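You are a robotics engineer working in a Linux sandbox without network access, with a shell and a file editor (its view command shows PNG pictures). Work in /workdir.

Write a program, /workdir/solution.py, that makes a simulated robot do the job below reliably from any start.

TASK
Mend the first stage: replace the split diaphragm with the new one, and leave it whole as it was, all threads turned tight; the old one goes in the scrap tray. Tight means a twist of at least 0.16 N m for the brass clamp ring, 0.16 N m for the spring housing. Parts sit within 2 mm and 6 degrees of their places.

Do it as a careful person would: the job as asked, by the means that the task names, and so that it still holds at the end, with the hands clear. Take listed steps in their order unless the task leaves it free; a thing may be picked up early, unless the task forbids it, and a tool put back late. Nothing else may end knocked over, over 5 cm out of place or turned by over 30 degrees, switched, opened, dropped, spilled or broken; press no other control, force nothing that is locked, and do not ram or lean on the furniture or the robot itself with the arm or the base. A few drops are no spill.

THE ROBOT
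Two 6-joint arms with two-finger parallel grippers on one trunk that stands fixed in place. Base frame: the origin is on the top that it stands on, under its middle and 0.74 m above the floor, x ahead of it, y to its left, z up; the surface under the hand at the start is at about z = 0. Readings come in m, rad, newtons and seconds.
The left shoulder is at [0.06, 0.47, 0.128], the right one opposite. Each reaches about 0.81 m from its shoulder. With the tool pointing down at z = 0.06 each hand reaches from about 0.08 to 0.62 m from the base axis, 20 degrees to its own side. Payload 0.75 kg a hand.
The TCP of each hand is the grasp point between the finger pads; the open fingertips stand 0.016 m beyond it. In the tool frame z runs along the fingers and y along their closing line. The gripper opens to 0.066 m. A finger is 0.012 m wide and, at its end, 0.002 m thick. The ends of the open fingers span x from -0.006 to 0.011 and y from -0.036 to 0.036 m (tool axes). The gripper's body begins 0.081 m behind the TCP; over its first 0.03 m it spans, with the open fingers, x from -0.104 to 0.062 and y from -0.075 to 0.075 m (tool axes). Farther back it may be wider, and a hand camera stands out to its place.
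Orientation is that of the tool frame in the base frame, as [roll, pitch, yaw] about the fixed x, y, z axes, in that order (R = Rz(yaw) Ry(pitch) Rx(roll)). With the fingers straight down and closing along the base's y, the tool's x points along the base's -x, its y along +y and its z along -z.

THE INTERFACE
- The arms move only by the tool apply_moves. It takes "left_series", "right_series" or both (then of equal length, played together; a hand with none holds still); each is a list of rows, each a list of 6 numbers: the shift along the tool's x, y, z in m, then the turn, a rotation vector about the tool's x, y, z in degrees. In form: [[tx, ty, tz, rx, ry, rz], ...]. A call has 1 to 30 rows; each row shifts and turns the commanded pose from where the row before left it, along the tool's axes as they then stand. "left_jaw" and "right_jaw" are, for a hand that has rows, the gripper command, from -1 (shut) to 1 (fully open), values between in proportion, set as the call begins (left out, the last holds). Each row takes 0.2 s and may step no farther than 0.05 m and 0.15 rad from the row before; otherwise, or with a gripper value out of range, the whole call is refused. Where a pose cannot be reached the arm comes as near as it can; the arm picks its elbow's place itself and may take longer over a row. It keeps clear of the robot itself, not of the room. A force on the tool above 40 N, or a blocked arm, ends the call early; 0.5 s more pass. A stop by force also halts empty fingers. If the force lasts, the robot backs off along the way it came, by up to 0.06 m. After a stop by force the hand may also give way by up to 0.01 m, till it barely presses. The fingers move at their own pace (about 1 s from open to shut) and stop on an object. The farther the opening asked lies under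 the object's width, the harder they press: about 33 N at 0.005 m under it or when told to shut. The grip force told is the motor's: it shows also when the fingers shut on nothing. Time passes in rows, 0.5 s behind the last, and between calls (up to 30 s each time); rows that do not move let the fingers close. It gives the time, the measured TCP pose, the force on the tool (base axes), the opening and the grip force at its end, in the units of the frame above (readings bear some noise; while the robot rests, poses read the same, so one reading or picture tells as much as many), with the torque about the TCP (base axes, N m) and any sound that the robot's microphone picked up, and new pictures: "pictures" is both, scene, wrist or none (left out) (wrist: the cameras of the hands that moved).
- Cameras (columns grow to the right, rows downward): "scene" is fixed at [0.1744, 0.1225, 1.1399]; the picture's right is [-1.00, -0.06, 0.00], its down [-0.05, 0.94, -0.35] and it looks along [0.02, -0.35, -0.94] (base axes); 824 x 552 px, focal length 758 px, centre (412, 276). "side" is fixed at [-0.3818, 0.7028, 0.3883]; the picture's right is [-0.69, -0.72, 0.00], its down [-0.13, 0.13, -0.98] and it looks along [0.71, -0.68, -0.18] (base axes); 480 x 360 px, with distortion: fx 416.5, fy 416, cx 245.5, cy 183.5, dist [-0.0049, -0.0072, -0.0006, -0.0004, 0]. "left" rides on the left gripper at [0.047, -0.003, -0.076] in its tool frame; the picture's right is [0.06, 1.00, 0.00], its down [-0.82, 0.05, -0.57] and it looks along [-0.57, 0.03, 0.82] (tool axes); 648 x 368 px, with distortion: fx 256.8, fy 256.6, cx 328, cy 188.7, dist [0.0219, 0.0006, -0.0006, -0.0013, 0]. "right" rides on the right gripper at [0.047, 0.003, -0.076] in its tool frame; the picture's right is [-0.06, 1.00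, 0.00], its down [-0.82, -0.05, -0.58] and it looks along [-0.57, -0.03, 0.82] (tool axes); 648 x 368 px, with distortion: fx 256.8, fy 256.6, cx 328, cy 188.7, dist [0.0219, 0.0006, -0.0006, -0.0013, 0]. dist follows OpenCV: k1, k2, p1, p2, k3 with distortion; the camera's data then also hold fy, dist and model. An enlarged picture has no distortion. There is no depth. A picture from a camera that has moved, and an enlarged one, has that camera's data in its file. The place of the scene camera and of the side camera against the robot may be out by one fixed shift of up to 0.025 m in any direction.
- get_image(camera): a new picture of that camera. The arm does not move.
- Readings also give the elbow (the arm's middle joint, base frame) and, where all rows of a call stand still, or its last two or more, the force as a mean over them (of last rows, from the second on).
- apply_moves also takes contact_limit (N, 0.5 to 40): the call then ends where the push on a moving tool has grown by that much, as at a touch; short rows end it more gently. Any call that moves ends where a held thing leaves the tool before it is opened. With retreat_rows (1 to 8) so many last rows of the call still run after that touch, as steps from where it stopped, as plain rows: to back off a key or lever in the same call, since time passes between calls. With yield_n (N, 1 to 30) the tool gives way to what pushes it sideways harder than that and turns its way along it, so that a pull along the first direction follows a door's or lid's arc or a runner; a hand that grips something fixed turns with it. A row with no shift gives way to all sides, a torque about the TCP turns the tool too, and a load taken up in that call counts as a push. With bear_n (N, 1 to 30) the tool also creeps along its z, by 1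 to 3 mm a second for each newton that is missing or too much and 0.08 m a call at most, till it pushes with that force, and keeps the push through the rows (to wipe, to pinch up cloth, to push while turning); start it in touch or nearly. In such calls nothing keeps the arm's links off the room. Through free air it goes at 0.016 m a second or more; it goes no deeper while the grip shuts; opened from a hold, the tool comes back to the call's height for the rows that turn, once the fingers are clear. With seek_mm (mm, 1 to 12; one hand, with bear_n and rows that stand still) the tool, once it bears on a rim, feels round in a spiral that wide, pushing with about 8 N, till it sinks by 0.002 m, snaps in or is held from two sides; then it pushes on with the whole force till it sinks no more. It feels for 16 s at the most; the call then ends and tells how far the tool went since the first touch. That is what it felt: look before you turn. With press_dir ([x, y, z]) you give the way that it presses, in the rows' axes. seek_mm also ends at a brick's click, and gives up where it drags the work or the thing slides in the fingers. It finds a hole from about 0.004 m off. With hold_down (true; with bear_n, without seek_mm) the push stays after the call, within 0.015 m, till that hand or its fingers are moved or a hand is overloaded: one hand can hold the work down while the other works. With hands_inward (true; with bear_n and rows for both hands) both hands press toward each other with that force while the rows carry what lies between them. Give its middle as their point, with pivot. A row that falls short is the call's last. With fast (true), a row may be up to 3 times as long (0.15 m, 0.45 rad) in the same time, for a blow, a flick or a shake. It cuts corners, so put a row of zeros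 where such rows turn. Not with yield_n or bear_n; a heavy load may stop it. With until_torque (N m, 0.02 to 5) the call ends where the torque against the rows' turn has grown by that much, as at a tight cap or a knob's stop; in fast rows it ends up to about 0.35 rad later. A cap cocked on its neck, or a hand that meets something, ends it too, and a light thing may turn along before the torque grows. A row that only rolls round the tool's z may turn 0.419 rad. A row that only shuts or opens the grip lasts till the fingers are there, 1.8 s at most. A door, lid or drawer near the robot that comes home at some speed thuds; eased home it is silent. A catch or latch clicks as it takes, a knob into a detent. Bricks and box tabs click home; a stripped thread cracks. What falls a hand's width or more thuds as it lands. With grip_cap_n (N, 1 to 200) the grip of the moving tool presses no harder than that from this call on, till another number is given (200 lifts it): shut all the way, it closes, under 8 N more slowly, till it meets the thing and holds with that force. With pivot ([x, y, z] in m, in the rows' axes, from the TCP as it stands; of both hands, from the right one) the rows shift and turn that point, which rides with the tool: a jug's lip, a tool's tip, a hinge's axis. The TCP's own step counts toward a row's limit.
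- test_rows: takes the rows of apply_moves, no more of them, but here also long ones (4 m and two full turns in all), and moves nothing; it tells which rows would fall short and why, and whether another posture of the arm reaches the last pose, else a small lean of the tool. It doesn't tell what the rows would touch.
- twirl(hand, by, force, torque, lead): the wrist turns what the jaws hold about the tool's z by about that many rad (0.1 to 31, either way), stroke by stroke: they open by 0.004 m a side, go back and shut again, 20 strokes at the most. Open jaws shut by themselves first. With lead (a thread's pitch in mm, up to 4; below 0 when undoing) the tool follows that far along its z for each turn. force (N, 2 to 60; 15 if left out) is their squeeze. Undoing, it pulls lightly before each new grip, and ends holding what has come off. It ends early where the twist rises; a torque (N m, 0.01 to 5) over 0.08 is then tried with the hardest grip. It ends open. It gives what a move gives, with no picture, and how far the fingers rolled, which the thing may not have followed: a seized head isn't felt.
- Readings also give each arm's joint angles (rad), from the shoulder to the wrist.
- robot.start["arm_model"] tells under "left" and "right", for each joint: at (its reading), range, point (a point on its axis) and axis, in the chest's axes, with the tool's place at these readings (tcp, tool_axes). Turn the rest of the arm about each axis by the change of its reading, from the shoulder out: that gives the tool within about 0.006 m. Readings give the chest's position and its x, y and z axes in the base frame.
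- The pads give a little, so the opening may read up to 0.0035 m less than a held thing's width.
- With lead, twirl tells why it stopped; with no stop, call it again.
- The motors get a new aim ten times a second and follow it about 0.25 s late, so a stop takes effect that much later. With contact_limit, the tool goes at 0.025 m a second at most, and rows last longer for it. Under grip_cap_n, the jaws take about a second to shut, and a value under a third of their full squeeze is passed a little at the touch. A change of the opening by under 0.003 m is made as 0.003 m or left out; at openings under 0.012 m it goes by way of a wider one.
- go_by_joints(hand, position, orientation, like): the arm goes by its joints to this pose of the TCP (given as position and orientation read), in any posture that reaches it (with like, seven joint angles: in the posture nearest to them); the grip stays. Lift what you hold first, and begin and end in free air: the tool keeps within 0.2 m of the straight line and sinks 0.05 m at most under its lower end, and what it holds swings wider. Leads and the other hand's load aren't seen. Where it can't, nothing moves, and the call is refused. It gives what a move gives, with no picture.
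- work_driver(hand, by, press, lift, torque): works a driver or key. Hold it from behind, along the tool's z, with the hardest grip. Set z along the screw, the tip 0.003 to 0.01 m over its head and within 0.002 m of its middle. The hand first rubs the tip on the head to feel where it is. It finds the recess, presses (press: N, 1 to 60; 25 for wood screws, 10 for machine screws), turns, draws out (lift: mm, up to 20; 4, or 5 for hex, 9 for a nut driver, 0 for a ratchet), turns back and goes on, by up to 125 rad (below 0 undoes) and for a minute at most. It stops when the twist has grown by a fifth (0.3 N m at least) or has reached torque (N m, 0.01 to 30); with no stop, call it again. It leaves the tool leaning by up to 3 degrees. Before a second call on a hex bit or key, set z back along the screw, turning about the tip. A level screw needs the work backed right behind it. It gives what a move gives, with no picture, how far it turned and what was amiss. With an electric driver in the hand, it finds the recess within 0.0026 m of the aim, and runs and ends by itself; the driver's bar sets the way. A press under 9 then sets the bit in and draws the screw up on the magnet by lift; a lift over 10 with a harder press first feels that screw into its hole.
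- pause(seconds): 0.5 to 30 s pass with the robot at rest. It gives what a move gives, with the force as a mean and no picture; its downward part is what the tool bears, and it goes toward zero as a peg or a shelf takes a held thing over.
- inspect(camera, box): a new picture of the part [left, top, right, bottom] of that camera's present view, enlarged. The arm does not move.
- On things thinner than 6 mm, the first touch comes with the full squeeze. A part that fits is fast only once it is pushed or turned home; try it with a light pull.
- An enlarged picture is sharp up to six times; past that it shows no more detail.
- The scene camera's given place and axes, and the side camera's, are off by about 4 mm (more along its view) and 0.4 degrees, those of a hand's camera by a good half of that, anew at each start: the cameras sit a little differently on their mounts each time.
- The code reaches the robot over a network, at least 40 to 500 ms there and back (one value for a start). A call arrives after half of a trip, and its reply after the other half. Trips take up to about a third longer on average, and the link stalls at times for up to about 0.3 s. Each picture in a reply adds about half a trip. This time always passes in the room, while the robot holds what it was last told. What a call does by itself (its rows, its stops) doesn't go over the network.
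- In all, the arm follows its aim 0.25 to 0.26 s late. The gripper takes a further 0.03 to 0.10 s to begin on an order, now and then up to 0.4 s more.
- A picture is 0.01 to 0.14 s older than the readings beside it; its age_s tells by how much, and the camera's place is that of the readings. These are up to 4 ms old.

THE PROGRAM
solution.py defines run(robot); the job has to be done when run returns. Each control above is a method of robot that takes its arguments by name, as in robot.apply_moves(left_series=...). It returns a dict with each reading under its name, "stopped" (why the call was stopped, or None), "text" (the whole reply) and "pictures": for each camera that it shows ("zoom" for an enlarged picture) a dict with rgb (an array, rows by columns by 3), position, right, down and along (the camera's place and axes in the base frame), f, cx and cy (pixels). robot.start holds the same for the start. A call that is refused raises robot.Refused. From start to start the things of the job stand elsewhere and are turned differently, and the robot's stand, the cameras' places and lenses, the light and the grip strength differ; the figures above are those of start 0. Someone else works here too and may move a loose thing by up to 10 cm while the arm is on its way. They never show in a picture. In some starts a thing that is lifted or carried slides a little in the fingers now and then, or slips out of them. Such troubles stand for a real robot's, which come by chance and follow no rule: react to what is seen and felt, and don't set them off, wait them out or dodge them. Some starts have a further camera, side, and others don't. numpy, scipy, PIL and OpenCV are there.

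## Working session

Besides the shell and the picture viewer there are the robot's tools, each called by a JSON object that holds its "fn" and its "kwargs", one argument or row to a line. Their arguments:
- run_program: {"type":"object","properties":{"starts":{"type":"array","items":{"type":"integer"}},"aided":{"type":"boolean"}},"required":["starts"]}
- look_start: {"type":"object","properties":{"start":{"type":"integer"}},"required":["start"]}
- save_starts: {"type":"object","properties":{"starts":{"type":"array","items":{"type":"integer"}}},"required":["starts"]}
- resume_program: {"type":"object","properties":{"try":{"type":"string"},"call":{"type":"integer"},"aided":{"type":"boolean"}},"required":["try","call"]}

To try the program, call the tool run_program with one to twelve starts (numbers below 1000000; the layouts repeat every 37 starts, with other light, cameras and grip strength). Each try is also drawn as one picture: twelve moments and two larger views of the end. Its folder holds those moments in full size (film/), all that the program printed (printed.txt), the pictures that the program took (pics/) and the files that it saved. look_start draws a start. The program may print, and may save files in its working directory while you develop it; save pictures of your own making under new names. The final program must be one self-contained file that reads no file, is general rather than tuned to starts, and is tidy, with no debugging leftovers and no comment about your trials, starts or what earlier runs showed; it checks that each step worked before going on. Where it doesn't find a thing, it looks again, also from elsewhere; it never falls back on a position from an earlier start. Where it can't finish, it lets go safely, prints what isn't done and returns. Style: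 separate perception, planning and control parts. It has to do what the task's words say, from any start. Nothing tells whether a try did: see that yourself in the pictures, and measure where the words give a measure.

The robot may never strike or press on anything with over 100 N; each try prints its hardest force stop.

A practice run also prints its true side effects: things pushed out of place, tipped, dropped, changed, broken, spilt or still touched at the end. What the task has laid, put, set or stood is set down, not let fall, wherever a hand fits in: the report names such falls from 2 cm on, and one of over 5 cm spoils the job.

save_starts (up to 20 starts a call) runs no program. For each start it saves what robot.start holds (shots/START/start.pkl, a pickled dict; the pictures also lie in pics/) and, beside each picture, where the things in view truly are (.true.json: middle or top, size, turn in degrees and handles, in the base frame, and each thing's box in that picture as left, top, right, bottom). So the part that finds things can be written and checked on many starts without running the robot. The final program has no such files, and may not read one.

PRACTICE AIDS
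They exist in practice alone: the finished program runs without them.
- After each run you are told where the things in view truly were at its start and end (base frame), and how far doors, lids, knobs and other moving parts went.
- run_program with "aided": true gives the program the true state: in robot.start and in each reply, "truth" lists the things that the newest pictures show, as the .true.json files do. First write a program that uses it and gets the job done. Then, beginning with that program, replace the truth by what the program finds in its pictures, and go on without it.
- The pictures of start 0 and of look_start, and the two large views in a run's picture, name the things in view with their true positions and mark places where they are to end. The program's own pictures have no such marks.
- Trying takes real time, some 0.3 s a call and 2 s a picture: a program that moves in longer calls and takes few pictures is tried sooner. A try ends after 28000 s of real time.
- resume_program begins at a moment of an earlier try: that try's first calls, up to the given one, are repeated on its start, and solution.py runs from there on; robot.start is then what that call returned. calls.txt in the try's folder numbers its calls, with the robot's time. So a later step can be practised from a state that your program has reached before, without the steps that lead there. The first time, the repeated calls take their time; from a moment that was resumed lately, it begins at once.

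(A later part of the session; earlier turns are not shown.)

```bash
cd /workdir && cat src/a_geo.py src/b_see.py
```

```text
"""Replace the split diaphragm of a regulator's first stage, using the right arm.

The file has four parts: geometry, perception, planning and control.  The job at
the end strings them together.  Lengths are in metres and angles in radians.
"""
import itertools
from contextlib import suppress
from dataclasses import dataclass, replace
from functools import partial

import cv2
import numpy as np
from scipy.ndimage import gaussian_filter1d, map_coordinates
from scipy.optimize import least_squares
from scipy.spatial.transform import Rotation

MM = 1e-3
UP = np.array([0.0, 0.0, 1.0])


class Trouble(Exception):
    """A step could not be done."""


# =============================================================================
# Geometry
# =============================================================================

def turn(vector):
    """Rotation matrix of a rotation vector."""
    return cv2.Rodrigues(np.asarray(vector, float))[0]


def turn_vector(matrix):
    return Rotation.from_matrix(matrix).as_rotvec()


def about_z(angle):
    return turn([0.0, 0.0, angle])


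def pointing_down(yaw=0.0, lean=0.0):
    """Tool axes with the fingers down; at yaw 0 the camera is on the robot's side."""
    return about_z(yaw) @ turn([0.0, lean, 0.0]) @ np.diag([-1.0, 1.0, -1.0])


def at_height(xy, z):
    return np.array([xy[0], xy[1], z], float)


def norm(vector):
    return float(np.linalg.norm(vector))


class Chain:
    """Kinematics of the six moving joints of the right arm, in the base frame."""

    MOVING = [0, 1, 3, 4, 5, 6]

    def __init__(self, start):
        model = start["arm_model"]["right"]
        chest = np.array(start["chest position"], float)
        self.home = np.array(model["at"], float)[self.MOVING]
        self.points = np.array(model["point"], float)[self.MOVING] + chest
        axes = np.array(model["axis"], float)[self.MOVING]
        self.axes = axes / np.linalg.norm(axes, axis=1, keepdims=True)
        self.tcp = np.array(model["tcp"], float) + chest
        self.tool = Rotation.from_matrix(np.array(model["tool_axes"], float).T).as_matrix()

    def _walk(self, joints):
        rot, shift, frames = np.eye(3), np.zeros(3), []
        for point, axis, angle in zip(self.points, self.axes, joints - self.home):
            frames.append((rot @ point + shift, rot @ axis))
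            step = turn(axis * angle)
            shift = shift + rot @ (point - step @ point)
            rot = rot @ step
        return rot @ self.tcp + shift, rot @ self.tool, frames

    def forward(self, joints):
        return self._walk(joints)[:2]

    def jacobian(self, joints, point=(0.0, 0.0, 0.0)):
        """Motion of a point that rides with the tool, and the tool's turn, per joint."""
        tcp, axes, frames = self._walk(joints)
        origins, directions = (np.array(column) for column in zip(*frames))
        return np.vstack([np.cross(directions, tcp + axes @ point - origins).T, directions.T])

    def inverse(self, position, axes, seed):
        joints = np.array(seed, float)
        for _ in range(40):
            tcp, now = self.forward(joints)
            error = np.r_[position - tcp, turn_vector(axes @ now.T)]
            if norm(error) < 1e-7:
                return joints
            step = np.linalg.lstsq(self.jacobian(joints), error, rcond=1e-6)[0]
            joints += step * min(1.0, 0.4 / np.abs(step).max())
        raise Trouble("a pose is out of the arm's reach")


# =============================================================================
# Perception
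# =============================================================================

PLATE_HALF = np.array([72.0, 58.0]) * MM
PLATE_TOP = 17.5 * MM
TRAY_HALF = np.array([55.0, 45.0]) * MM
TRAY_RIM, TRAY_FLOOR = 22 * MM, 4 * MM
BOARD_TOP = 17 * MM
HOUSING_TOP = 143.3 * MM
HOUSING_HOLE = 3.9 * MM
FINGERTIP = 16.0 * MM
FULL_OPENING = 66.0 * MM
# One open finger's outline near its end as the camera sees it: from, to, outward (tool frame, mm).
FINGER_OUTLINE = [((8.7, 33.0, 16.0), (-0.9, 33.0, 16.0), (0, -1, 0)),
                  ((-0.9, 33.0, 16.0), (-2.8, 33.2, 10.0), (-1, 0, 0)),
                  ((8.5, 35.3, 16.0), (7.2, 40.0, 16.0), (1, 0, 0))]

LEVEL = (0.0, 0.0)  # a part's tilt about the base's x and y
RED = (1.0, 0.0, 0.0)
BRIGHT = (0.33, 0.34, 0.33)
WARM = (1.0, 0.0, -1.0)


def picture_pose(picture):
    axes = np.array([picture["right"], picture["down"], picture["along"]], float).T
    return np.array(picture["position"], float), Rotation.from_matrix(axes).as_matrix()


def sample(image, pixels):
    return map_coordinates(image, [pixels[..., 1], pixels[..., 0]], order=1, mode="nearest")


def soften(gaps, scale):
    """Residuals whose squares grow only slowly beyond scale, so that stray edges count little."""
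    return np.sign(gaps) * scale * np.sqrt(np.log1p((gaps / scale) ** 2))


class Rig:
    """The arm and its camera as they truly are.

    The errors are six joint offsets, the camera's shift and turn on its seat, and a lift.
    """

    SPREAD = np.r_[1e-5, 0.004, 0.004, 0.08, 0.08, 0.08, [2.5 * MM] * 3, [0.004] * 3, 1.5 * MM]

    def __init__(self, chain, reading):
        self.chain = chain
        tcp, axes = read_pose(reading)
        place, view = picture_pose(reading["pictures"]["right"])
        self.seat = axes.T @ (place - tcp), axes.T @ view
        self.errors = np.zeros(13)
        self.whole_view = View(reading["pictures"]["right"], self, chain.home)

    @property
    def offsets(self):
        return self.errors[:6]

    def joints_of(self, picture, seed):
        """The joint readings at which a picture was taken."""
        place, view = picture_pose(picture)
        axes = view @ self.seat[1].T
        return self.chain.inverse(place - axes @ self.seat[0], axes, seed)

    def tool(self, joints):
        tcp, axes = self.chain.forward(joints + self.offsets)
        return tcp + self.errors[12] * UP, axes

    def joints_for(self, tcp, axes, seed):
        return self.chain.inverse(tcp - self.errors[12] * UP, axes, seed + self.offsets) - self.offsets

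    def camera_in_tool(self):
        return self.seat[0] + self.errors[6:9], turn(self.errors[9:12]) @ self.seat[1]

    def camera(self, joints):
        tcp, axes = self.tool(joints)
        place, view = self.camera_in_tool()
        return tcp + axes @ place, axes @ view


def read_pose(reading):
    return (np.array(reading["right_position"], float),
            Rotation.from_euler("xyz", reading["right_orientation"]).as_matrix())


class View:
    """A picture of the hand camera, placed by the rig."""

    def __init__(self, picture, rig, seed, opening=FULL_OPENING):
        self.rgb = np.asarray(picture["rgb"], np.float32)
        self.opening = opening
        self.focal = np.array([picture["f"], picture.get("fy", picture["f"])], float)
        self.centre = np.array([picture["cx"], picture["cy"]], float) - 0.5
        self.distortion = picture.get("dist")
        self.rig = rig
        self.joints = rig.joints_of(picture, seed)
        self.place()

    def place(self):
        self.position, self.axes = self.rig.camera(self.joints)

    def from_tool(self, points):
        tcp, axes = self.rig.tool(self.joints)
        return tcp + np.asarray(points) @ axes.T

    def project(self, points):
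        local = (np.asarray(points) - self.position) @ self.axes
        depth = np.maximum(local[..., 2], 1e-3)
        x, y = local[..., 0] / depth, local[..., 1] / depth
        if self.distortion is not None:
            k1, k2, p1, p2, k3 = self.distortion
            r = np.minimum(x * x + y * y, 4.0)
            gain = 1 + r * (k1 + r * (k2 + r * k3))
            x, y = (x * gain + 2 * p1 * x * y + p2 * (r + 2 * x * x),
                    y * gain + 2 * p2 * x * y + p1 * (r + 2 * y * y))
        return np.stack([x, y], -1) * self.focal + self.centre

    def shows(self, pixels, margin=3):
        rows, columns = self.rgb.shape[:2]
        return ((pixels[..., 0] > margin) & (pixels[..., 0] < columns - 1 - margin)
                & (pixels[..., 1] > margin) & (pixels[..., 1] < rows - 1 - margin))

    def sees(self, points):
        """Which points are in the picture and not behind a finger."""
        tcp, axes = self.rig.tool(self.joints)
        eye = self.rig.camera_in_tool()[0]
        rays = (points - tcp) @ axes - eye
        to_tips = (FINGERTIP - eye[2]) / np.maximum(rays[..., 2:], 1e-6)
        to_back = (eye[0] + 10 * MM) / np.maximum(-rays[..., :1], 1e-6)
        crossing = eye + rays * np.minimum(np.minimum(to_tips, to_back), 1.0)
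        hidden = (np.abs(crossing[..., 1]) > self.opening / 2 - 0.5 * MM) & (crossing[..., 0] < 10 * MM)
        return self.shows(self.project(points)) & ~hidden

    def channel(self, mix):
        return self.rgb @ np.array(mix, np.float32)

    def lightness(self):
        return np.log(self.channel(BRIGHT) + 12.0)

    def warmth(self):
        """About 0.35 on wood, 0 on white and grey, and -0.2 on the holder's plate."""
        return self.channel(WARM) / (self.rgb[..., 0] + self.rgb[..., 2] + 20.0)

    def normals(self, points, along, outward):
        """Pixels of an outline's points and its outward normals in the picture."""
        pixels = self.project(points)
        tangent = self.project(points + 1e-5 * along) - pixels
        normal = np.stack([tangent[:, 1], -tangent[:, 0]], -1)
        normal /= np.linalg.norm(normal, axis=1, keepdims=True) + 1e-12
        side = np.sum((self.project(points + 1e-5 * outward) - pixels) * normal, axis=1)
        return pixels, normal * np.where(side < 0, -1.0, 1.0)[:, None]

    def trace(self, image, pixels, normals, span):
        """Where the image rises most steeply along each normal, within span (an angle)."""
        reach = max(span * self.focal[0], 2.5)
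        steps = np.arange(-reach - 2, reach + 2, 0.2)
        profile = sample(image, pixels[:, None] + steps[None, :, None] * normals[:, None])
        slope = gaussian_filter1d(profile, 5, axis=1, order=1)[:, 10:-10] * 5
        best = slope.argmax(axis=1)
        edges = pixels + steps[10:-10][best][:, None] * normals
        inside = (best > 0) & (best < slope.shape[1] - 1) & self.shows(edges)
        return edges, np.where(inside, slope.max(axis=1), 0.0)

    def from_above(self, image, low, high, z, cell):
        """The image spread on a level plane, and which of its cells are in view."""
        x, y = np.meshgrid(np.arange(low[0], high[0], cell), np.arange(low[1], high[1], cell), indexing="ij")
        points = np.stack([x, y, np.full_like(x, z)], -1)
        return sample(image, self.project(points)), self.sees(points), points


class Edges:
    """Edge points found in a view, with the model points that they belong to."""

    def __init__(self, view, model, edges, normals, good):
        self.view, self.model = view, model[good]
        self.edges, self.normals, self.good = edges[good], normals[good], good

    def misfit(self, points):
        """Distances of the placed model points from their edges, in mrad."""
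        gap = np.sum((self.view.project(points) - self.edges) * self.normals, axis=1)
        return 1e3 * gap / self.view.focal[0]


def on_holder(holder, points):
    """Points of the holder's own frame in the base frame; holder is (x, y, yaw)."""
    return points @ about_z(holder[2]).T + [holder[0], holder[1], 0.0]


def ring_points(radius, z, count=72, arc=np.pi, middle=0.0):
    """Points of a level circle about the z axis, and their outward directions."""
    angles = middle + arc * np.linspace(-1, 1, count, endpoint=False)
    outward = np.stack([np.cos(angles), np.sin(angles), np.zeros(count)], -1)
    return radius * outward + z * UP, outward


def spot_rectangle(view, likeness, half, z, near, reach):
    """(x, y, yaw) and score of the level rectangle that best covers where likeness is 1, not -1."""
    cell, size = 3 * MM, reach + norm(half) + 20 * MM
    values, seen, points = view.from_above(likeness, near[:2] - size, near[:2] + size, z, cell)
    values = np.where(seen, values, 0.0).astype(np.float32)
    allowed = np.linalg.norm(points[..., :2] - near[:2], axis=-1) < reach
    u, v = np.meshgrid(*[np.arange(-38, 39) * cell] * 2, indexing="ij")
    best = (None, -1.0)
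    for yaw in np.arange(0, np.pi, 0.06):
        c, s = np.cos(yaw), np.sin(yaw)
        out = np.maximum(abs(c * u + s * v) - half[0], abs(c * v - s * u) - half[1])
        inner, outer = (out < 0) & (out > -25 * MM), (out > 0) & (out < 18 * MM)
        stencil = (inner / inner.sum() - outer / outer.sum()).astype(np.float32)
        score = cv2.filter2D(values, -1, stencil, borderType=cv2.BORDER_CONSTANT)
        score -= cv2.filter2D(-seen.astype(np.float32), -1, stencil, borderType=cv2.BORDER_CONSTANT)
        peak = np.unravel_index(np.where(allowed, score, -2.0).argmax(), score.shape)
        if score[peak] > best[1]:
            best = (np.r_[points[peak][:2], yaw], float(score[peak]))
    return best


def spot_plate(view, near, reach):
    """Rough (x, y, yaw) of the holder, whose plate is bluish, or None."""
    bluish = np.where(view.channel(BRIGHT) > 150, -1.0, np.clip((0.12 - view.warmth()) / 0.2, -1.0, 1.0))
    holder, score = spot_rectangle(view, bluish, PLATE_HALF, PLATE_TOP, near, reach)
    return holder if score > 0.75 else None


def spot_tray(view, near, reach):
    """(x, y, yaw) of the red tray, or None."""
    red, green, blue = np.moveaxis(view.rgb + 8.0, -1, 0)
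    redness = np.clip(np.log(red * blue / green ** 2) / 0.2 - 1.8, -1.0, 1.0)
    tray, score = spot_rectangle(view, redness, TRAY_HALF, 0.75 * TRAY_RIM, near, reach)
    return tray if score > 0.9 else None


def spot_blue_disc(view, near, reach):
    """Rough place of the blue diaphragm near a place of about its height, or None."""
    cell = 1 * MM
    red, _, blue = np.moveaxis(view.rgb + 10.0, -1, 0)
    values, seen, points = view.from_above(np.log(blue / red), near[:2] - reach, near[:2] + reach, near[2], cell)
    values = np.where(seen, np.clip(values / 0.2 - 2.8, -1.0, 1.0), -1.0).astype(np.float32)
    out = np.hypot(*np.meshgrid(*[np.arange(-24, 25) * cell] * 2))
    disc, around = (out > 7 * MM) & (out < 12 * MM), (out > 16 * MM) & (out < 24 * MM)
    score = cv2.filter2D(values, -1, (disc / disc.sum() - around / around.sum()).astype(np.float32))
    peak = np.unravel_index(score.argmax(), score.shape)
    return points[peak] if score[peak] > 1.1 else None


def plate_edges(view, holder, span):
    """The plate's upper edges, where they stand against the wood."""
    spread = np.linspace(-0.9, 0.9, 30)[:, None]
    sides = np.array([[1.0, 0, 0], [-1.0, 0, 0], [0, 1.0, 0], [0, -1.0, 0]])
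    half = np.r_[PLATE_HALF, 0.0]
    model = np.vstack([(side + spread * np.cross(UP, side)) * half + PLATE_TOP * UP for side in sides])
    points = on_holder(holder, model)
    outward = np.repeat(sides, len(spread), axis=0) @ about_z(holder[2]).T
    pixels, normals = view.normals(points, np.cross(UP, outward), outward)
    edges, strength = view.trace(view.channel(WARM), pixels, normals, span)
    beside = normals * max(2.5, 0.008 * view.focal[0])
    warmth = view.warmth()
    good = ((strength > 3) & (sample(warmth, edges - beside) < 0.0) & (sample(warmth, edges + beside) > 0.12)
            & (np.sum((view.position - points) * outward, axis=1) < span * 0.2))
    return Edges(view, model, edges, normals, good)


def housing_edges(view, holder, span):
    """The rim of the black hole in the housing's top."""
    model, outward = ring_points(HOUSING_HOLE, HOUSING_TOP, 40)
    outward = outward @ about_z(holder[2]).T
    pixels, normals = view.normals(on_holder(holder, model), np.cross(UP, outward), outward)
    edges, strength = view.trace(view.lightness(), pixels, normals, span)
    return Edges(view, model, edges, normals, strength > 0.05)


def finger_edges(view, span):
    """The outlines of the two open fingertips against a lighter ground."""
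    model, along, outward = [], [], []
    for side in (-1.0, 1.0):
        for start, end, out in FINGER_OUTLINE:
            start, end, out = (np.array(v) * [1.0, side, 1.0] * MM for v in (start, end, out))
            for share in np.linspace(0.15, 0.85, 12):
                model.append(start + share * (end - start))
                along.append((end - start) / norm(end - start))
                outward.append(out / MM)
    model = np.array(model)
    axes = view.rig.tool(view.joints)[1]
    pixels, normals = view.normals(view.from_tool(model), np.array(along) @ axes.T, np.array(outward) @ axes.T)
    edges, strength = view.trace(np.log(view.channel(RED) + 30.0), pixels, normals, span)
    return Edges(view, model, edges, normals, strength > 0.05)


def calibrate(rig, holder, views, finger_view=None, spans=(0.02, 0.01)):
    """Fit the rig's errors and the holder's place to views of the closed first stage.

    Returns the holder's place and the share of the expected edge points that fit.
    """
    everything = views + ([finger_view] if finger_view else [])
    for span in spans:
        for view in everything:
            view.place()
        fixed = [plate_edges(view, holder, span) for view in views]
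        if span < 0.035:
            fixed += [housing_edges(view, holder, span) for view in views]
        fingers = [finger_edges(finger_view, span)] if finger_view else []

        def gaps(values):
            rig.errors = values[:13]
            for view in everything:
                view.place()
            parts = [found.misfit(on_holder(values[13:], found.model)) for found in fixed]
            parts += [found.misfit(found.view.from_tool(found.model)) for found in fingers] * 2
            return np.concatenate(parts)

        def costs(values):
            return np.r_[soften(gaps(values), 100 * span) / (250 * span), values[:13] / Rig.SPREAD]

        values = least_squares(costs, np.r_[rig.errors, holder], max_nfev=25,
                               x_scale=np.r_[Rig.SPREAD, 0.02, 0.02, 0.1]).x
        fitting, holder = np.sum(np.abs(gaps(values)) < 2.5), values[13:]
    return holder, fitting / (110.0 * len(views) + 144 * len(fingers))


def follow_holder(view, holder, spans=(0.04, 0.015, 0.008)):
    """The holder's place by its plate's edges, and how many edge points bear it out."""
    for span in spans:
        found = plate_edges(view, holder, span)

        def gaps(values):
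            return found.misfit(on_holder(values, found.model))

        before = holder
        holder = least_squares(lambda v: np.r_[soften(gaps(v), 100 * span), (v - before) / [0.02, 0.02, 0.2]],
                               holder, x_scale=[0.01, 0.01, 0.1], max_nfev=25).x
    return holder, int(np.sum(np.abs(gaps(holder)) < 2.5))


class Shape:
    """A round part as the camera sees it, in mm from the middle of its underside.

    Its circles are (radius, height); its solids, which may hide them, (bore, radius, from, to).
    """

    COUNT = 72

    def __init__(self, circles, solids):
        self.solids = np.array(solids) * MM
        self.points = np.array([ring_points(radius * MM, z * MM, self.COUNT)[0] for radius, z in circles])

    def placed(self, place, tilt=LEVEL):
        return place + self.points @ turn([tilt[0], tilt[1], 0.0]).T

    def hides(self, place, points, eye):
        hidden = np.zeros(points.shape[:-1], bool)
        for bore, radius, low, high in self.solids:
            for z in place[2] + np.linspace(low, high, 6):
                share = (z - points[..., 2:]) / (eye[2] - points[..., 2:])
                out = np.linalg.norm((points + share * (eye - points) - place)[..., :2], axis=-1)
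                hidden |= (share[..., 0] > 0.002) & (out > bore) & (out < radius)
        return hidden


BODY_SHAPE = Shape([(13.65, 88.9), (15.2, 90), (20.15, 83), (21.15, 81), (22.6, 74.1)],
                   [(13.8, 15.1, 82, 88.8), (0, 20, 74, 81)])
DIAPHRAGM_SHAPE = Shape([(13.15, 2.3), (6.55, 2.4), (4.55, 11.6), (3.72, 12.5)],
                        [(0, 13.0, 0, 2.1), (0, 4.4, 2.3, 11.5)])
THRUST_RING_SHAPE = Shape([(13.1, 7.3), (9.55, 7.3), (12.5, 7.9), (10.15, 7.9), (13.1, 0.5), (9.55, 0.5)],
                          [(9.7, 12.95, 0.4, 7.3)])
CLAMP_RING_SHAPE = Shape([(10.55, 17.85), (18.6, 18.1), (10.6, 14.8)],
                         [(10.7, 18.4, 14.9, 17.9), (15, 19.5, 0, 16.5)])
PAD_SHAPE = Shape([(8.85, 7.45), (5.15, 16.5), (4.13, 17.5), (8.87, 0.2)],
                  [(0, 8.7, 0, 7.3), (0, 5, 7.5, 16.3)])
SPRING_SHAPE = Shape([(10.07, 35.2), (9.05, 36.2), (10.05, 27.7)],
                     [(0, 9.9, 27.8, 35), (0, 9.3, 0, 27.8)])
HOUSING_SHAPE = Shape([(3.9, 71.3), (12.85, 71.3), (15.1, 69.2)],
                      [(0, 24, 0, 24), (0, 20, 24, 45), (0, 14.8, 45, 69)])


class EdgeMap:
    """How sharply a view's colours change, and which way."""

    def __init__(self, view, blur):
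        down, right = np.gradient(cv2.GaussianBlur(view.rgb, (0, 0), blur) * 2.5 * blur, axis=(0, 1))
        self.tensor = np.stack([right * right, right * down, down * down], -1).mean(axis=2).astype(np.float32)

    def response(self, pixels, normals):
        """From 0 up: how clearly an edge with these normals runs through these pixels."""
        flat = pixels.reshape(-1, pixels.shape[-2], 2).astype(np.float32)
        values = np.concatenate([cv2.remap(self.tensor, flat[first:first + 30000], None, cv2.INTER_LINEAR)
                                 for first in range(0, len(flat), 30000)])
        xx, xy, yy = np.moveaxis(values.reshape(pixels.shape[:-1] + (3,)), -1, 0)
        across = xx * normals[..., 0] ** 2 + 2 * xy * normals[..., 0] * normals[..., 1] + yy * normals[..., 1] ** 2
        return np.log(np.maximum((across + 9.0) / (3 * np.abs(xx + yy - across) + 9.0), 1.0))


def circle_normals(pixels):
    along = np.roll(pixels, -1, -2) - np.roll(pixels, 1, -2)
    return along[..., ::-1] * [1.0, -1.0] / (np.linalg.norm(along, axis=-1, keepdims=True) + 1e-9)


@dataclass
class Sighting:
    place: np.ndarray
    tilt: np.ndarray
    share: float         # of the expected edges that were seen


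def in_sight(view, shape, place, others, tilt):
    """Which of the shape's points are to be seen; others are the (shape, place) that may hide them."""
    visible = view.sees(shape.placed(place, tilt)) & ~shape.hides(place, shape.placed(place), view.position)
    for other, where in others:
        visible &= ~other.hides(where, shape.placed(place, tilt), view.position)
    return visible


def search_shape(view, shape, place, shifts, blur, others=(), tilt=LEVEL, every=1):
    """Scores of the shape at each shift from a place; blur is a length at that place."""
    visible = in_sight(view, shape, place, others, tilt)[:, ::every]
    edges = EdgeMap(view, max(0.8, blur * view.focal[0] / norm(view.position - place)))
    scores = []
    for some in np.array_split(shifts, len(shifts) // 2000 + 1):
        pixels = view.project(some[:, None, None] + shape.placed(place, tilt)[:, ::every])
        scores.append((np.minimum(edges.response(pixels, circle_normals(pixels)), 3.5) * visible).sum(axis=(1, 2)))
    return np.concatenate(scores) / max(visible.sum(), 30)


def lattice(reach, step, ray=UP, depths=(0.0,)):
    across = np.arange(-reach, reach + step / 2, step)
    return np.array([[x, y, 0.0] + depth * ray for x in across for y in across for depth in depths])


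def spot_standing(view, shape, places):
    """The few among these places at which a part of this shape most clearly seems to stand."""
    places = places[view.sees(places)]
    tiles = np.unique(np.floor(places / 0.04), axis=0, return_inverse=True)[1].ravel()
    scores = np.zeros(len(places))
    for tile in np.unique(tiles):
        some = places[tiles == tile]
        middle = some.mean(axis=0)
        scores[tiles == tile] = search_shape(view, shape, middle, some - middle, 1.0 * MM, every=2)
    best = []
    while len(best) < 3 and np.any(scores > 0.5):
        best.append(places[scores.argmax()])
        scores[np.linalg.norm(places - best[-1], axis=1) < 15 * MM] = 0.0
    return best


def fit_shape(view, shape, guess, reach=6 * MM, doubt=0.7 * MM, sway=0.01, others=(), tilt=LEVEL):
    """Find a part near a guess, whose height is known to within doubt and its tilt to within sway."""
    ray = view.position - shape.placed(guess)[0].mean(axis=0)
    ray, place = ray / ray[2], guess
    for span, step, depths in ((reach, 0.5 * MM, (0.0,) if doubt < MM else np.linspace(-2, 2, 5) * doubt),
                               (0.6 * MM, 0.15 * MM, np.linspace(-1, 1, 5) * doubt)):
        shifts = lattice(span, step, ray, depths)
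        scores = search_shape(view, shape, place, shifts, 0.6 * step, others, tilt)
        place = place + shifts[(scores - 0.03 * ((place[2] + shifts[:, 2] - guess[2]) / doubt) ** 2).argmax()]
    edges, pose = EdgeMap(view, 1.1), np.r_[place, tilt]
    prior, spread = np.r_[guess[2], tilt], np.array([doubt, sway, sway])
    for span in (4.0, 2.5, 1.5):
        pixels = view.project(shape.placed(pose[:3], pose[3:]))
        normals, steps = circle_normals(pixels), np.arange(-span - 1, span + 1.1, 0.2)
        profile = edges.response(pixels + steps[:, None, None, None] * normals, normals)
        profile = gaussian_filter1d(profile, 3, axis=0)
        best, visible = profile.argmax(axis=0), in_sight(view, shape, pose[:3], others, pose[3:])
        good = visible & (profile.max(axis=0) > 0.7) & (np.abs(steps[best]) <= span)
        found, weight = pixels + steps[best][..., None] * normals, 2.0 * np.sqrt(16 / max(good.sum(), 16))

        def costs(values):
            gaps = np.sum((view.project(shape.placed(values[:3], values[3:])) - found) * normals, axis=-1)
            return np.r_[weight * soften(gaps[good], 0.4 * span), (values[2:] - prior) / spread]

        pose = least_squares(costs, pose, x_scale=[MM, MM, MM, 0.05, 0.05], max_nfev=15).x
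    return Sighting(pose[:3], pose[3:], good.sum() / max(visible.sum(), 40))


def fit_best(view, shape, guesses, **doubts):
    """The first clear fit from these guesses (place, tilt), or else the best of them."""
    fits = []
    for place, tilt in guesses:
        fits.append(fit_shape(view, shape, place, tilt=tilt, **doubts))
        if fits[-1].share > 0.65:
            break
    return max(fits, key=lambda fit: fit.share)
```

```bash
cd /workdir && cat src/c_plan.py src/d_ctl.py
```

```text
# =============================================================================
# Planning
# =============================================================================

@dataclass(frozen=True)
class Part:
    """A part of the first stage.  Heights are those of its underside over the table."""
    name: str
    shape: Shape
    radius: float
    height: float
    seat: float          # where it sits when all is put together
    entry: float         # where, coming down, it begins to go into or over what is below
    below: float         # the top of what is below it
    width: float         # between the fingers
    hold: float          # fingertips over its underside
    thread: float = 0.0  # how far it goes down on its thread

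    @property
    def grip_point(self):
        """Its underside's middle in the tool frame: on the roll axis if it is to be turned."""
        return np.array([0.9 * MM if self.thread else 3.9 * MM, 0.0, FINGERTIP + self.hold])

    @property
    def full_turn(self):
        """The angle between loose and tight."""
        return self.thread / LEAD

    def outline(self, place, margin=5 * MM):
        return np.vstack([place + ring_points(self.radius + margin, z, 12)[0] for z in (0, self.height)])


def part_in_mm(name, shape, *lengths):
    return Part(name, shape, *(length * MM for length in lengths))


LEAD = 1.5 * MM / (2 * np.pi)  # of both threads, per radian
OLD_DIAPHRAGM = part_in_mm("split diaphragm", DIAPHRAGM_SHAPE, 13, 13, 85, 90, 90, 8, 7.7)
NEW_DIAPHRAGM = replace(OLD_DIAPHRAGM, name="new diaphragm")
THRUST_RING = part_in_mm("thrust ring", THRUST_RING_SHAPE, 12.5, 8, 88, 90, 98, 25, 4.4)
CLAMP_RING = part_in_mm("clamp ring", CLAMP_RING_SHAPE, 19, 18, 82, 94, 98, 38, 3.0, 4.5)
PAD = part_in_mm("spring pad", PAD_SHAPE, 8.5, 18, 94, 100, 100, 10, 10.5)
SPRING = part_in_mm("spring with its guide", SPRING_SHAPE, 10, 36, 102, 112, 112, 18, 4.0)
HOUSING = part_in_mm("spring housing", HOUSING_SHAPE, 24, 71.3, 72.4, 100, 138, 48, 14.0, 6.0)
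UPPER_PARTS = [THRUST_RING, CLAMP_RING, PAD, SPRING, HOUSING]
PARKING_ORDER = [SPRING, THRUST_RING, PAD, CLAMP_RING, HOUSING]

# The hand as boxes, each from a height over the fingertips up: height, tool x from, to, half y.
HAND = np.array([(0, -12, 16, 40), (20, -16, 22, 55), (45, -25, 30, 70),
                 (65, -30, 70, 78), (93, -107, 70, 78)]) * MM
LOOKOUT_X, LOOKOUT_Z = 0.27, 0.26              # the line from which the hand looks down on the table
LOOKOUT_RANGE = (0.18, -0.62), (0.38, -0.10)   # what it can aim at from there


@dataclass
class Obstacle:
    place: np.ndarray
    radius: float
    height: float


def hand_clearance(place, yaw, tip_height, obstacles):
    """The least level distance between the hand over this place and the obstacles."""
    least, axes = 1.0, pointing_down(yaw)
    for obstacle in obstacles:
        x, y, _ = axes.T @ at_height(obstacle.place[:2] - place[:2], 0.0)
        for start, back, front, half in HAND:
            if tip_height + start < obstacle.height + 2 * MM:
                least = min(least, np.hypot(max(back - x, x - front, 0), max(abs(y) - half, 0)) - obstacle.radius)
    return least


def lookouts(near):
    """Poses of the tool (place, lean) for looking round a place, each with the point that it looks at."""
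    aims = np.clip(near[:2] + lattice(1.0, 1.0)[:, :2] * [0.11, 0.17], *LOOKOUT_RANGE)
    for x, y in sorted(np.unique(aims, axis=0), key=lambda aim: norm(aim - near[:2])):
        yield np.array([LOOKOUT_X, y, LOOKOUT_Z]), (LOOKOUT_X + 0.03 - x) / 0.3, np.array([x, y, 0.0])


def within(points, frame, half):
    """Which points lie over a level rectangle; frame is its (x, y, yaw)."""
    local = (points[..., :2] - frame[:2]) @ about_z(frame[2])[:2, :2]
    return np.all(np.abs(local) < half, axis=-1)


class Bench:
    """What is known of the things on the table, and where that leaves room."""

    def __init__(self, shoulder):
        self.shoulder = shoulder[:2]
        self.holder = self.tray = None               # (x, y, yaw)
        self.off_centre = np.zeros(2)                # the body's axis from the middle of the holder's plate
        self.stack = [OLD_DIAPHRAGM] + UPPER_PARTS   # what is on the body, from the bottom up
        self.undone = 0.0                            # how far the uppermost part is turned from tight
        self.places = {}                             # where the other parts were last
        self.spots = {}                              # where they are to stand when off the body

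    @property
    def axis(self):
        return self.holder[:2] + self.off_centre

    @property
    def top(self):
        return max([OLD_DIAPHRAGM.below] + [self.height_of(part) + part.height for part in self.stack])

    def height_of(self, part):
        """Of the underside of a part on the body."""
        return part.seat + (np.clip(LEAD * self.undone, 0.0, part.thread) if part is self.stack[-1] else 0.0)

    def holder_outline(self):
        corners = np.array([[1, 1, 0], [1, -1, 0], [-1, 1, 0], [-1, -1, 0]]) * np.r_[PLATE_HALF + 4 * MM, 0]
        return on_holder(self.holder, np.vstack([corners + PLATE_TOP * UP, ring_points(0.02, self.top, 8)[0]]))

    def standing_places(self, part, middle, reach):
        """A fine grid of the places round a point at which a lost part could stand."""
        points = at_height(middle, 0.0) + lattice(reach, 2 * MM)
        points[within(points, self.tray, TRAY_HALF), 2] = TRAY_FLOOR
        points[within(points, self.holder, PLATE_HALF), 2] = PLATE_TOP
        for thing in self.obstacles(part):
            points = points[np.linalg.norm(points[:, :2] - thing.place[:2], axis=1) > thing.radius + part.radius / 2]
        return points

    def obstacles(self, but):
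        """What stands up from the table: the first stage, the robot itself and all loose parts but one."""
        return ([Obstacle(self.holder, 26 * MM, self.top), Obstacle(self.shoulder, 0.105, 0.12),
                 Obstacle(np.zeros(2), 0.09, 0.4)]
                + [Obstacle(place, part.radius, place[2] + part.height)
                   for part, place in self.places.items() if part is not but])

    def usual_yaw(self, place):
        """The hand's turn at a place.

        The fingers close across the arm, the way in which it moves most exactly, except
        where the hand's body would then reach out to what stands beyond the holder.
        """
        if place[0] > self.holder[0] - 0.035 and abs(place[1] - self.holder[1]) > 0.1:
            return np.copysign(np.pi / 2, place[1] - self.holder[1])
        away = place[:2] - self.shoulder
        return float(np.arctan2(away[1], away[0]))

    def yaws_for(self, part, place):
        """The turns at which the hand has room to take a part from a place, the best first."""
        beyond = [Obstacle(np.array([self.holder[0] + 0.24, y]), 0.1, 0.2) for y in np.arange(-0.6, 0.0, 0.05)]
        obstacles, usual = self.obstacles(part) + beyond, self.usual_yaw(place)
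        room = {yaw: min(hand_clearance(place, yaw, place[2] + part.hold, obstacles), 8 * MM)
                for yaw in usual + np.linspace(-2.4, 2.4, 17)}
        return sorted((yaw for yaw in room if room[yaw] > -5 * MM), key=lambda yaw: (-room[yaw], abs(yaw - usual)))

    def parking_spots(self, part):
        """Spots where a part can stand and be taken again, nearest to the holder first.

        The other parts' spots have to stay within the hand's reach too.
        """
        taken = {other: spot for other, spot in self.spots.items() if other is not part}
        obstacles = (self.obstacles(part) + [Obstacle(spot, other.radius, other.height) for other, spot in taken.items()]
                     + [Obstacle(self.holder, 70 * MM, 0.075), Obstacle(self.holder, norm(PLATE_HALF), PLATE_TOP),
                        Obstacle(self.tray, 66 * MM, TRAY_RIM)])
        grid = [np.array([x, y, 0.0]) for x in np.arange(0.12, 0.33, 0.01) for y in np.arange(-0.28, 0.06, 0.01)]
        grid.sort(key=lambda place: norm(place[:2] - self.holder[:2]))
        for margin, spot in itertools.product((10 * MM, 3 * MM), grid):
            itself = [Obstacle(spot, part.radius, part.height)]
            if (all(norm(spot[:2] - thing.place[:2]) > part.radius + thing.radius + margin for thing in obstacles)
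                    and hand_clearance(spot, self.usual_yaw(spot), part.hold - 3 * MM, obstacles) > margin
                    and all(hand_clearance(place, self.usual_yaw(place), other.hold - 3 * MM, itself) > margin
                            for other, place in taken.items())):
                yield spot

# =============================================================================
# Control
# =============================================================================

ROLL_LIMIT = 2.88
EXACT = (0.35 * MM, 0.35 * MM, 1.0 * MM)


def row_between(pose, goal):
    """The row of apply_moves that leads from one pose (place, axes) to another."""
    shift, twist = pose[1].T @ (goal[0] - pose[0]), turn_vector(pose[1].T @ goal[1])
    return [float(v) for v in np.r_[shift, np.degrees(twist)]]


class Arm:
    """Moves the true tool to wanted poses, in spite of the joints' offsets and friction.

    A joint follows its command only once that lies a certain play ahead of it, so each
    command is the wanted reading plus the joint's sag plus its play on the side to which
    it has to go.  The sag is learnt anew from every move through free air.
    """

    PLAY = np.array([2.5, 15.0, 8.5, 2.5, 5.5, 4.0]) * 1e-3
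    LATTICE = np.array(list(itertools.product(np.linspace(-1, 1, 17), repeat=3)))

    def __init__(self, robot):
        self.robot = robot
        self.chain = Chain(robot.start)
        self.rig = Rig(self.chain, robot.start)
        self._note(robot.start)
        self.command = self.joints.copy()
        self.sag = np.zeros(6)
        self.side = np.zeros(6)
        self.lean = 0.0     # of the tool, about the line along which the fingers close
        self.drag = 5.0     # the upward force that friction alone gives on the way down
        self.gripped = 0.0  # the opening at which the fingers took hold of something

    # ---- readings ----

    def _call(self, control, **arguments):
        try:
            return getattr(self.robot, control)(**arguments)
        except self.robot.Refused as refusal:
            raise Trouble(f"the robot refused a call: {refusal}") from refusal

    def _note(self, reading):
        self.reading = reading
        angles = np.array(reading["right_joint angles"], float)[Chain.MOVING]
        tcp, axes = read_pose(reading)
        halfway = turn(turn_vector(self.chain.forward(angles)[1] @ axes.T) / 2) @ axes
        self.joints = self.chain.inverse(tcp, halfway, angles)

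    @property
    def opening(self):
        return self.reading["right_gripper_width"]

    @property
    def push(self):
        """The upward force on the tool, with the joints' friction in it."""
        return self.reading["right_contact_force"][2]

    @property
    def twist(self):
        """The torque with which the tool turns clockwise, with the wrist's friction in it."""
        return self.reading["right_torque"][2]

    @property
    def roll_angle(self):
        return self.joints[5]

    @property
    def axes(self):
        return self.rig.tool(self.joints)[1]

    def where(self, point=(0.0, 0.0, 0.0)):
        """The place of a point that rides with the tool."""
        tcp, axes = self.rig.tool(self.joints)
        return tcp + axes @ point

    @property
    def tilt(self):
        """The tool's turn out of the upright, about the base's x and y."""
        return turn_vector(self.axes @ pointing_down(self.yaw).T)[:2]

    def in_tool(self, place):
        return self.axes.T @ (place - self.where())

    @property
    def yaw(self):
        ahead, rough = -self.axes[:, 0], self.joints[0] - self.joints[5]
        return rough + (np.arctan2(ahead[1], ahead[0]) - rough + np.pi) % (2 * np.pi) - np.pi

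    # ---- pictures ----

    def look(self, points=None):
        """A picture of the hand camera; given points, enlarged so that it just shows them."""
        if points is None:
            picture = self._call("get_image", camera="right")["pictures"]["right"]
        else:
            picture = self._call("inspect", camera="right", box=self._box(points))["pictures"]["zoom"]
        view = View(picture, self.rig, self.joints, self.opening + (3 * MM if self.gripped else 0.0))
        self.joints = view.joints
        return view

    def _box(self, points):
        whole = self.rig.whole_view
        whole.joints = self.joints
        whole.place()
        size = np.array(whole.rgb.shape[1::-1], float)
        pixels = np.clip(whole.project(points), 0, size)
        low, high = pixels.min(axis=0), pixels.max(axis=0)
        half = size / 2 * np.clip(((high - low + 16) / size).max(), 1 / 6, 0.98)
        middle = np.clip((low + high) / 2, half, size - half)
        return [float(v) for v in np.r_[middle - half, middle + half]]

    # ---- commands ----

    def _apply(self, rows, command, **options):
        """One call of the robot, whose rows lead to this command; returns why it was stopped, or None."""
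        self._note(self._call("apply_moves", right_series=rows, **options))
        stopped = self.reading["stopped"] or ("out of reach" if "out of reach" in self.reading["text"] else None)
        self.command = self.joints.copy() if stopped else command
        if stopped and self.gripped:
            self._note(self._call("apply_moves", right_series=[[0.0] * 6]))
        if self.opening < self.gripped - 4 * MM:
            self.gripped = 0.0
            raise Trouble("it slipped out of the fingers")
        return stopped

    def _rows(self, last, command):
        """The rows that lead from one joint command to another, each with the command that it reaches."""
        if norm(command[:5] - last[:5]) < 1e-9:
            return [([0.0] * 5 + [float(np.degrees(command[5] - last[5]))], command)]
        row = row_between(self.chain.forward(last), self.chain.forward(command))
        if norm(row[:3]) < 0.048 and norm(row[3:]) < 8.0:
            return [(row, command)]
        return self._rows(last, (last + command) / 2) + self._rows((last + command) / 2, command)

    def _send(self, commands, opening=None, **options):
        """Play joint commands as rows."""
        if opening is not None:
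            options["right_jaw"] = float(np.clip(2 * opening / FULL_OPENING - 1, -1, 1))
            self.gripped = 0.0
        rows, reached = zip(*sum(map(self._rows, [self.command] + commands, commands), []))
        for first in range(0, len(rows), 30):
            stopped = self._apply(list(rows[first:first + 30]), reached[first:first + 30][-1], **options)
            if stopped:
                raise Trouble(f"the arm stopped: {stopped}")

    def _learn(self, before, pushed):
        """After a free move: a joint that was pushed along trails by just its play."""
        lag = self.command - self.joints - self.sag
        moved = pushed & ((self.joints - before) * self.side > 0.0015)
        self.sag += lag - np.where(moved, self.side * self.PLAY, np.clip(lag, -self.PLAY, self.PLAY))
        self.drag += np.clip(self.push - self.drag, -0.1, 1.0)

    def _follow(self, path, free=True, rest=1, **options):
        """Take the joints through these readings."""
        commands, command, held, pushed = [], self.command.copy(), self.joints.copy(), np.zeros(6, bool)
        before = held
        for wanted in path:
            step = wanted - held
            goes = np.abs(step) > np.where(np.sign(step) == self.side, 1e-6, 0.1 * self.PLAY)
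            before = np.where(goes & (np.sign(step) != self.side), held, before)
            self.side = np.where(goes, np.sign(step), self.side)
            held = np.where(goes, wanted, held)
            command = np.where(goes, wanted + self.sag + self.side * self.PLAY, command)
            commands.append(command)
            pushed |= goes
        self._send(commands + [command] * rest, **options)
        if free:
            self._learn(before, pushed)

    def travel(self, places, yaw=None, lean=None, point=(0.0, 0.0, 0.0), pace=0.04, **options):
        """Take a point of the tool along straight lines through the places."""
        yaw = self.yaw if yaw is None else yaw
        self.lean = self.lean if lean is None else lean
        path, joints = [], self.joints
        if abs(yaw - self.yaw) > 0.5:
            goal = np.clip(joints[5] + self.yaw - yaw, -ROLL_LIMIT, ROLL_LIMIT)
            count = int(abs(goal - joints[5]) / 0.38) + 1
            path = [np.r_[joints[:5], roll] for roll in np.linspace(joints[5], goal, count + 1)[1:]]
            joints = path[-1]
        place, axes = self.rig.tool(joints)
        place, last_axes = place + axes @ point, pointing_down(yaw, self.lean)
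        for goal in np.atleast_2d(places):
            twist = turn_vector(last_axes @ axes.T)
            count = int(max(norm(goal - place) / pace, norm(twist) / 0.09)) + 1
            shares = np.cumsum([0.5] + [1.0] * (count - 1) + [0.5]) / count if count > 1 else [1.0]
            for share in shares:
                between = turn(share * twist) @ axes
                joints = self.rig.joints_for(place + share * (goal - place) - between @ point, between, joints)
                path.append(joints)
            place, axes = goal, last_axes
        self._follow(path, **options)

    def step(self, place, point, leeway=EXACT, free=True, **options):
        """A short, exact move: the plain shift that, by the joints' play, ends nearest.

        The leeway tells, along each of the tool's axes, how large a miss is all right.
        """
        scale = np.zeros((5, 6))
        scale[:3, :3], scale[3:, 3:5] = self.axes.T / np.array(leeway)[:, None], np.eye(2) / 0.025
        effect = scale @ self.chain.jacobian(self.joints + self.rig.offsets, point)
        glide = np.linalg.inv(self.chain.jacobian(self.command))[:, :3]
        lag = np.clip(self.command - self.joints - self.sag, -self.PLAY, self.PLAY)
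        shift = straight = place - self.where(point)
        wanted = scale @ np.r_[straight, turn_vector(pointing_down(self.yaw, self.lean) @ self.axes.T)]
        reversal = (0.25 * self.PLAY * np.linalg.norm(effect, axis=0)) ** 2
        for size in (8 * MM, 2.5 * MM, 0.6 * MM):
            shifts = shift + size * self.LATTICE
            ahead = lag + shifts @ glide.T
            moves = ahead - np.clip(ahead, -self.PLAY, self.PLAY)
            costs = (np.sum((moves @ effect.T - wanted) ** 2, axis=1) + (moves * self.side < 0) @ reversal
                     + np.sum((shifts - straight) ** 2, axis=1) / (10 * MM) ** 2)
            shift, move = shifts[costs.argmin()], moves[costs.argmin()]
        before = self.joints
        self.side = np.where(move != 0, np.sign(move), self.side)
        self.shift(shift, **options)
        if free:
            self._learn(before, move != 0)

    def shift(self, shift, **options):
        """Shift the command as it is, without turning it."""
        position, axes = self.chain.forward(self.command)
        count = int(norm(shift) / (3 * MM)) + 1
        commands = [self.chain.inverse(position + shift * (k + 1) / count, axes, self.command) for k in range(count)]
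        self._send(commands + commands[-1:], **options)

    def is_at(self, place, point, leeway):
        return bool(np.all(np.abs(self.in_tool(place) - point) < leeway))

    def approach(self, place, point, leeway=EXACT, **options):
        """Come down on a place in ever shorter steps; tells whether it got within the leeway."""
        for height in (10 * MM, 5 * MM, 2 * MM):
            if self.where(point)[2] - place[2] > height + 2 * MM:
                self.step(place + height * UP, point, **options)
        for _ in range(4):
            if self.is_at(place, point, leeway):
                return True
            self.step(place, point, leeway, **options)
        return self.is_at(place, point, leeway)

    def press(self, place, point, leeway=EXACT, firmly=False):
        """Go down along the upright through a place until the tool bears on something.

        Returns False if it has passed the place's height without that.
        """
        stalls, stride = 0, 2 * MM
        for _ in range(50):
            before = self.where(point)[2]
            if before < place[2]:
                return False
            self.step(at_height(place, before - stride), point, leeway, free=False)
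            sunk, push = (before - self.where(point)[2]) / stride, self.push - self.drag
            stalls = stalls + 1 if sunk < 0.25 and push > -3 else 0
            if push > (14 if firmly else 9 if sunk > 0.6 else 3.5) or stalls == 3:
                return True
        raise Trouble("the hand does not come down")

    def ease_over(self, place, point):
        """Bring a point of the tool over a place, easing off what it bears on."""
        for _ in range(4):
            goal = at_height(place, self.where(point)[2] + 0.6 * MM)
            if self.is_at(goal, point, np.array([0.5, 0.5, 1.0]) * MM):
                return
            self.step(goal, point, free=False)

    def lift(self, height, pace=0.015, **options):
        """Straight up, with the tool turned as it is."""
        tcp, axes = self.rig.tool(self.joints)
        count = int(abs(height) / pace) + 1
        path = [self.rig.joints_for(tcp + height * (k + 1) / count * UP, axes, self.joints) for k in range(count)]
        self._follow(path, **options)

    def roll(self, angle, rise=0.0, pace=0.38, **options):
        """Turn the tool about its own axis, and let it rise meanwhile; tells whether it was stopped."""
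        count = int(abs(angle) / pace) + 1
        row = [0.0, 0.0, float(-rise / count), 0.0, 0.0, float(np.degrees(angle / count))]
        position, axes = self.chain.forward(self.command)
        command = self.chain.inverse(position - rise * axes[:, 2], axes, self.command)
        command[5] += angle
        return bool(self._apply([row] * count, command, **options))

    def relax(self, rows=1, **options):
        """Put the command amid each joint's play, so that the tool presses on nothing."""
        self._send([self.joints + self.sag] * rows, **options)

    def can_reach(self, tcp, yaw):
        """Ask the robot whether the tool can come down on this place."""
        poses, joints = [self.chain.forward(self.command)], self.joints
        try:
            for height in (0.12, 0.06, 0.0):
                joints = self.rig.joints_for(tcp + height * UP, pointing_down(yaw), joints)
                poses.append(self.chain.forward(joints))
            rows = [row_between(first, second) for first, second in zip(poses, poses[1:])]
            return "fall short" not in self._call("test_rows", right_series=rows)["text"]
        except Trouble:
            return False

    def set_jaws(self, opening, **options):
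        self._send([self.command], opening=opening, **options)

    def shut(self, width):
        """Close the fingers on something of about this width."""
        if self.reading["right_grasp_force"] < 10:
            self.set_jaws(0.0)
        if abs(self.opening - width) > 3 * MM:
            raise Trouble("the fingers did not close on it as they should")
        self.gripped = self.opening
```

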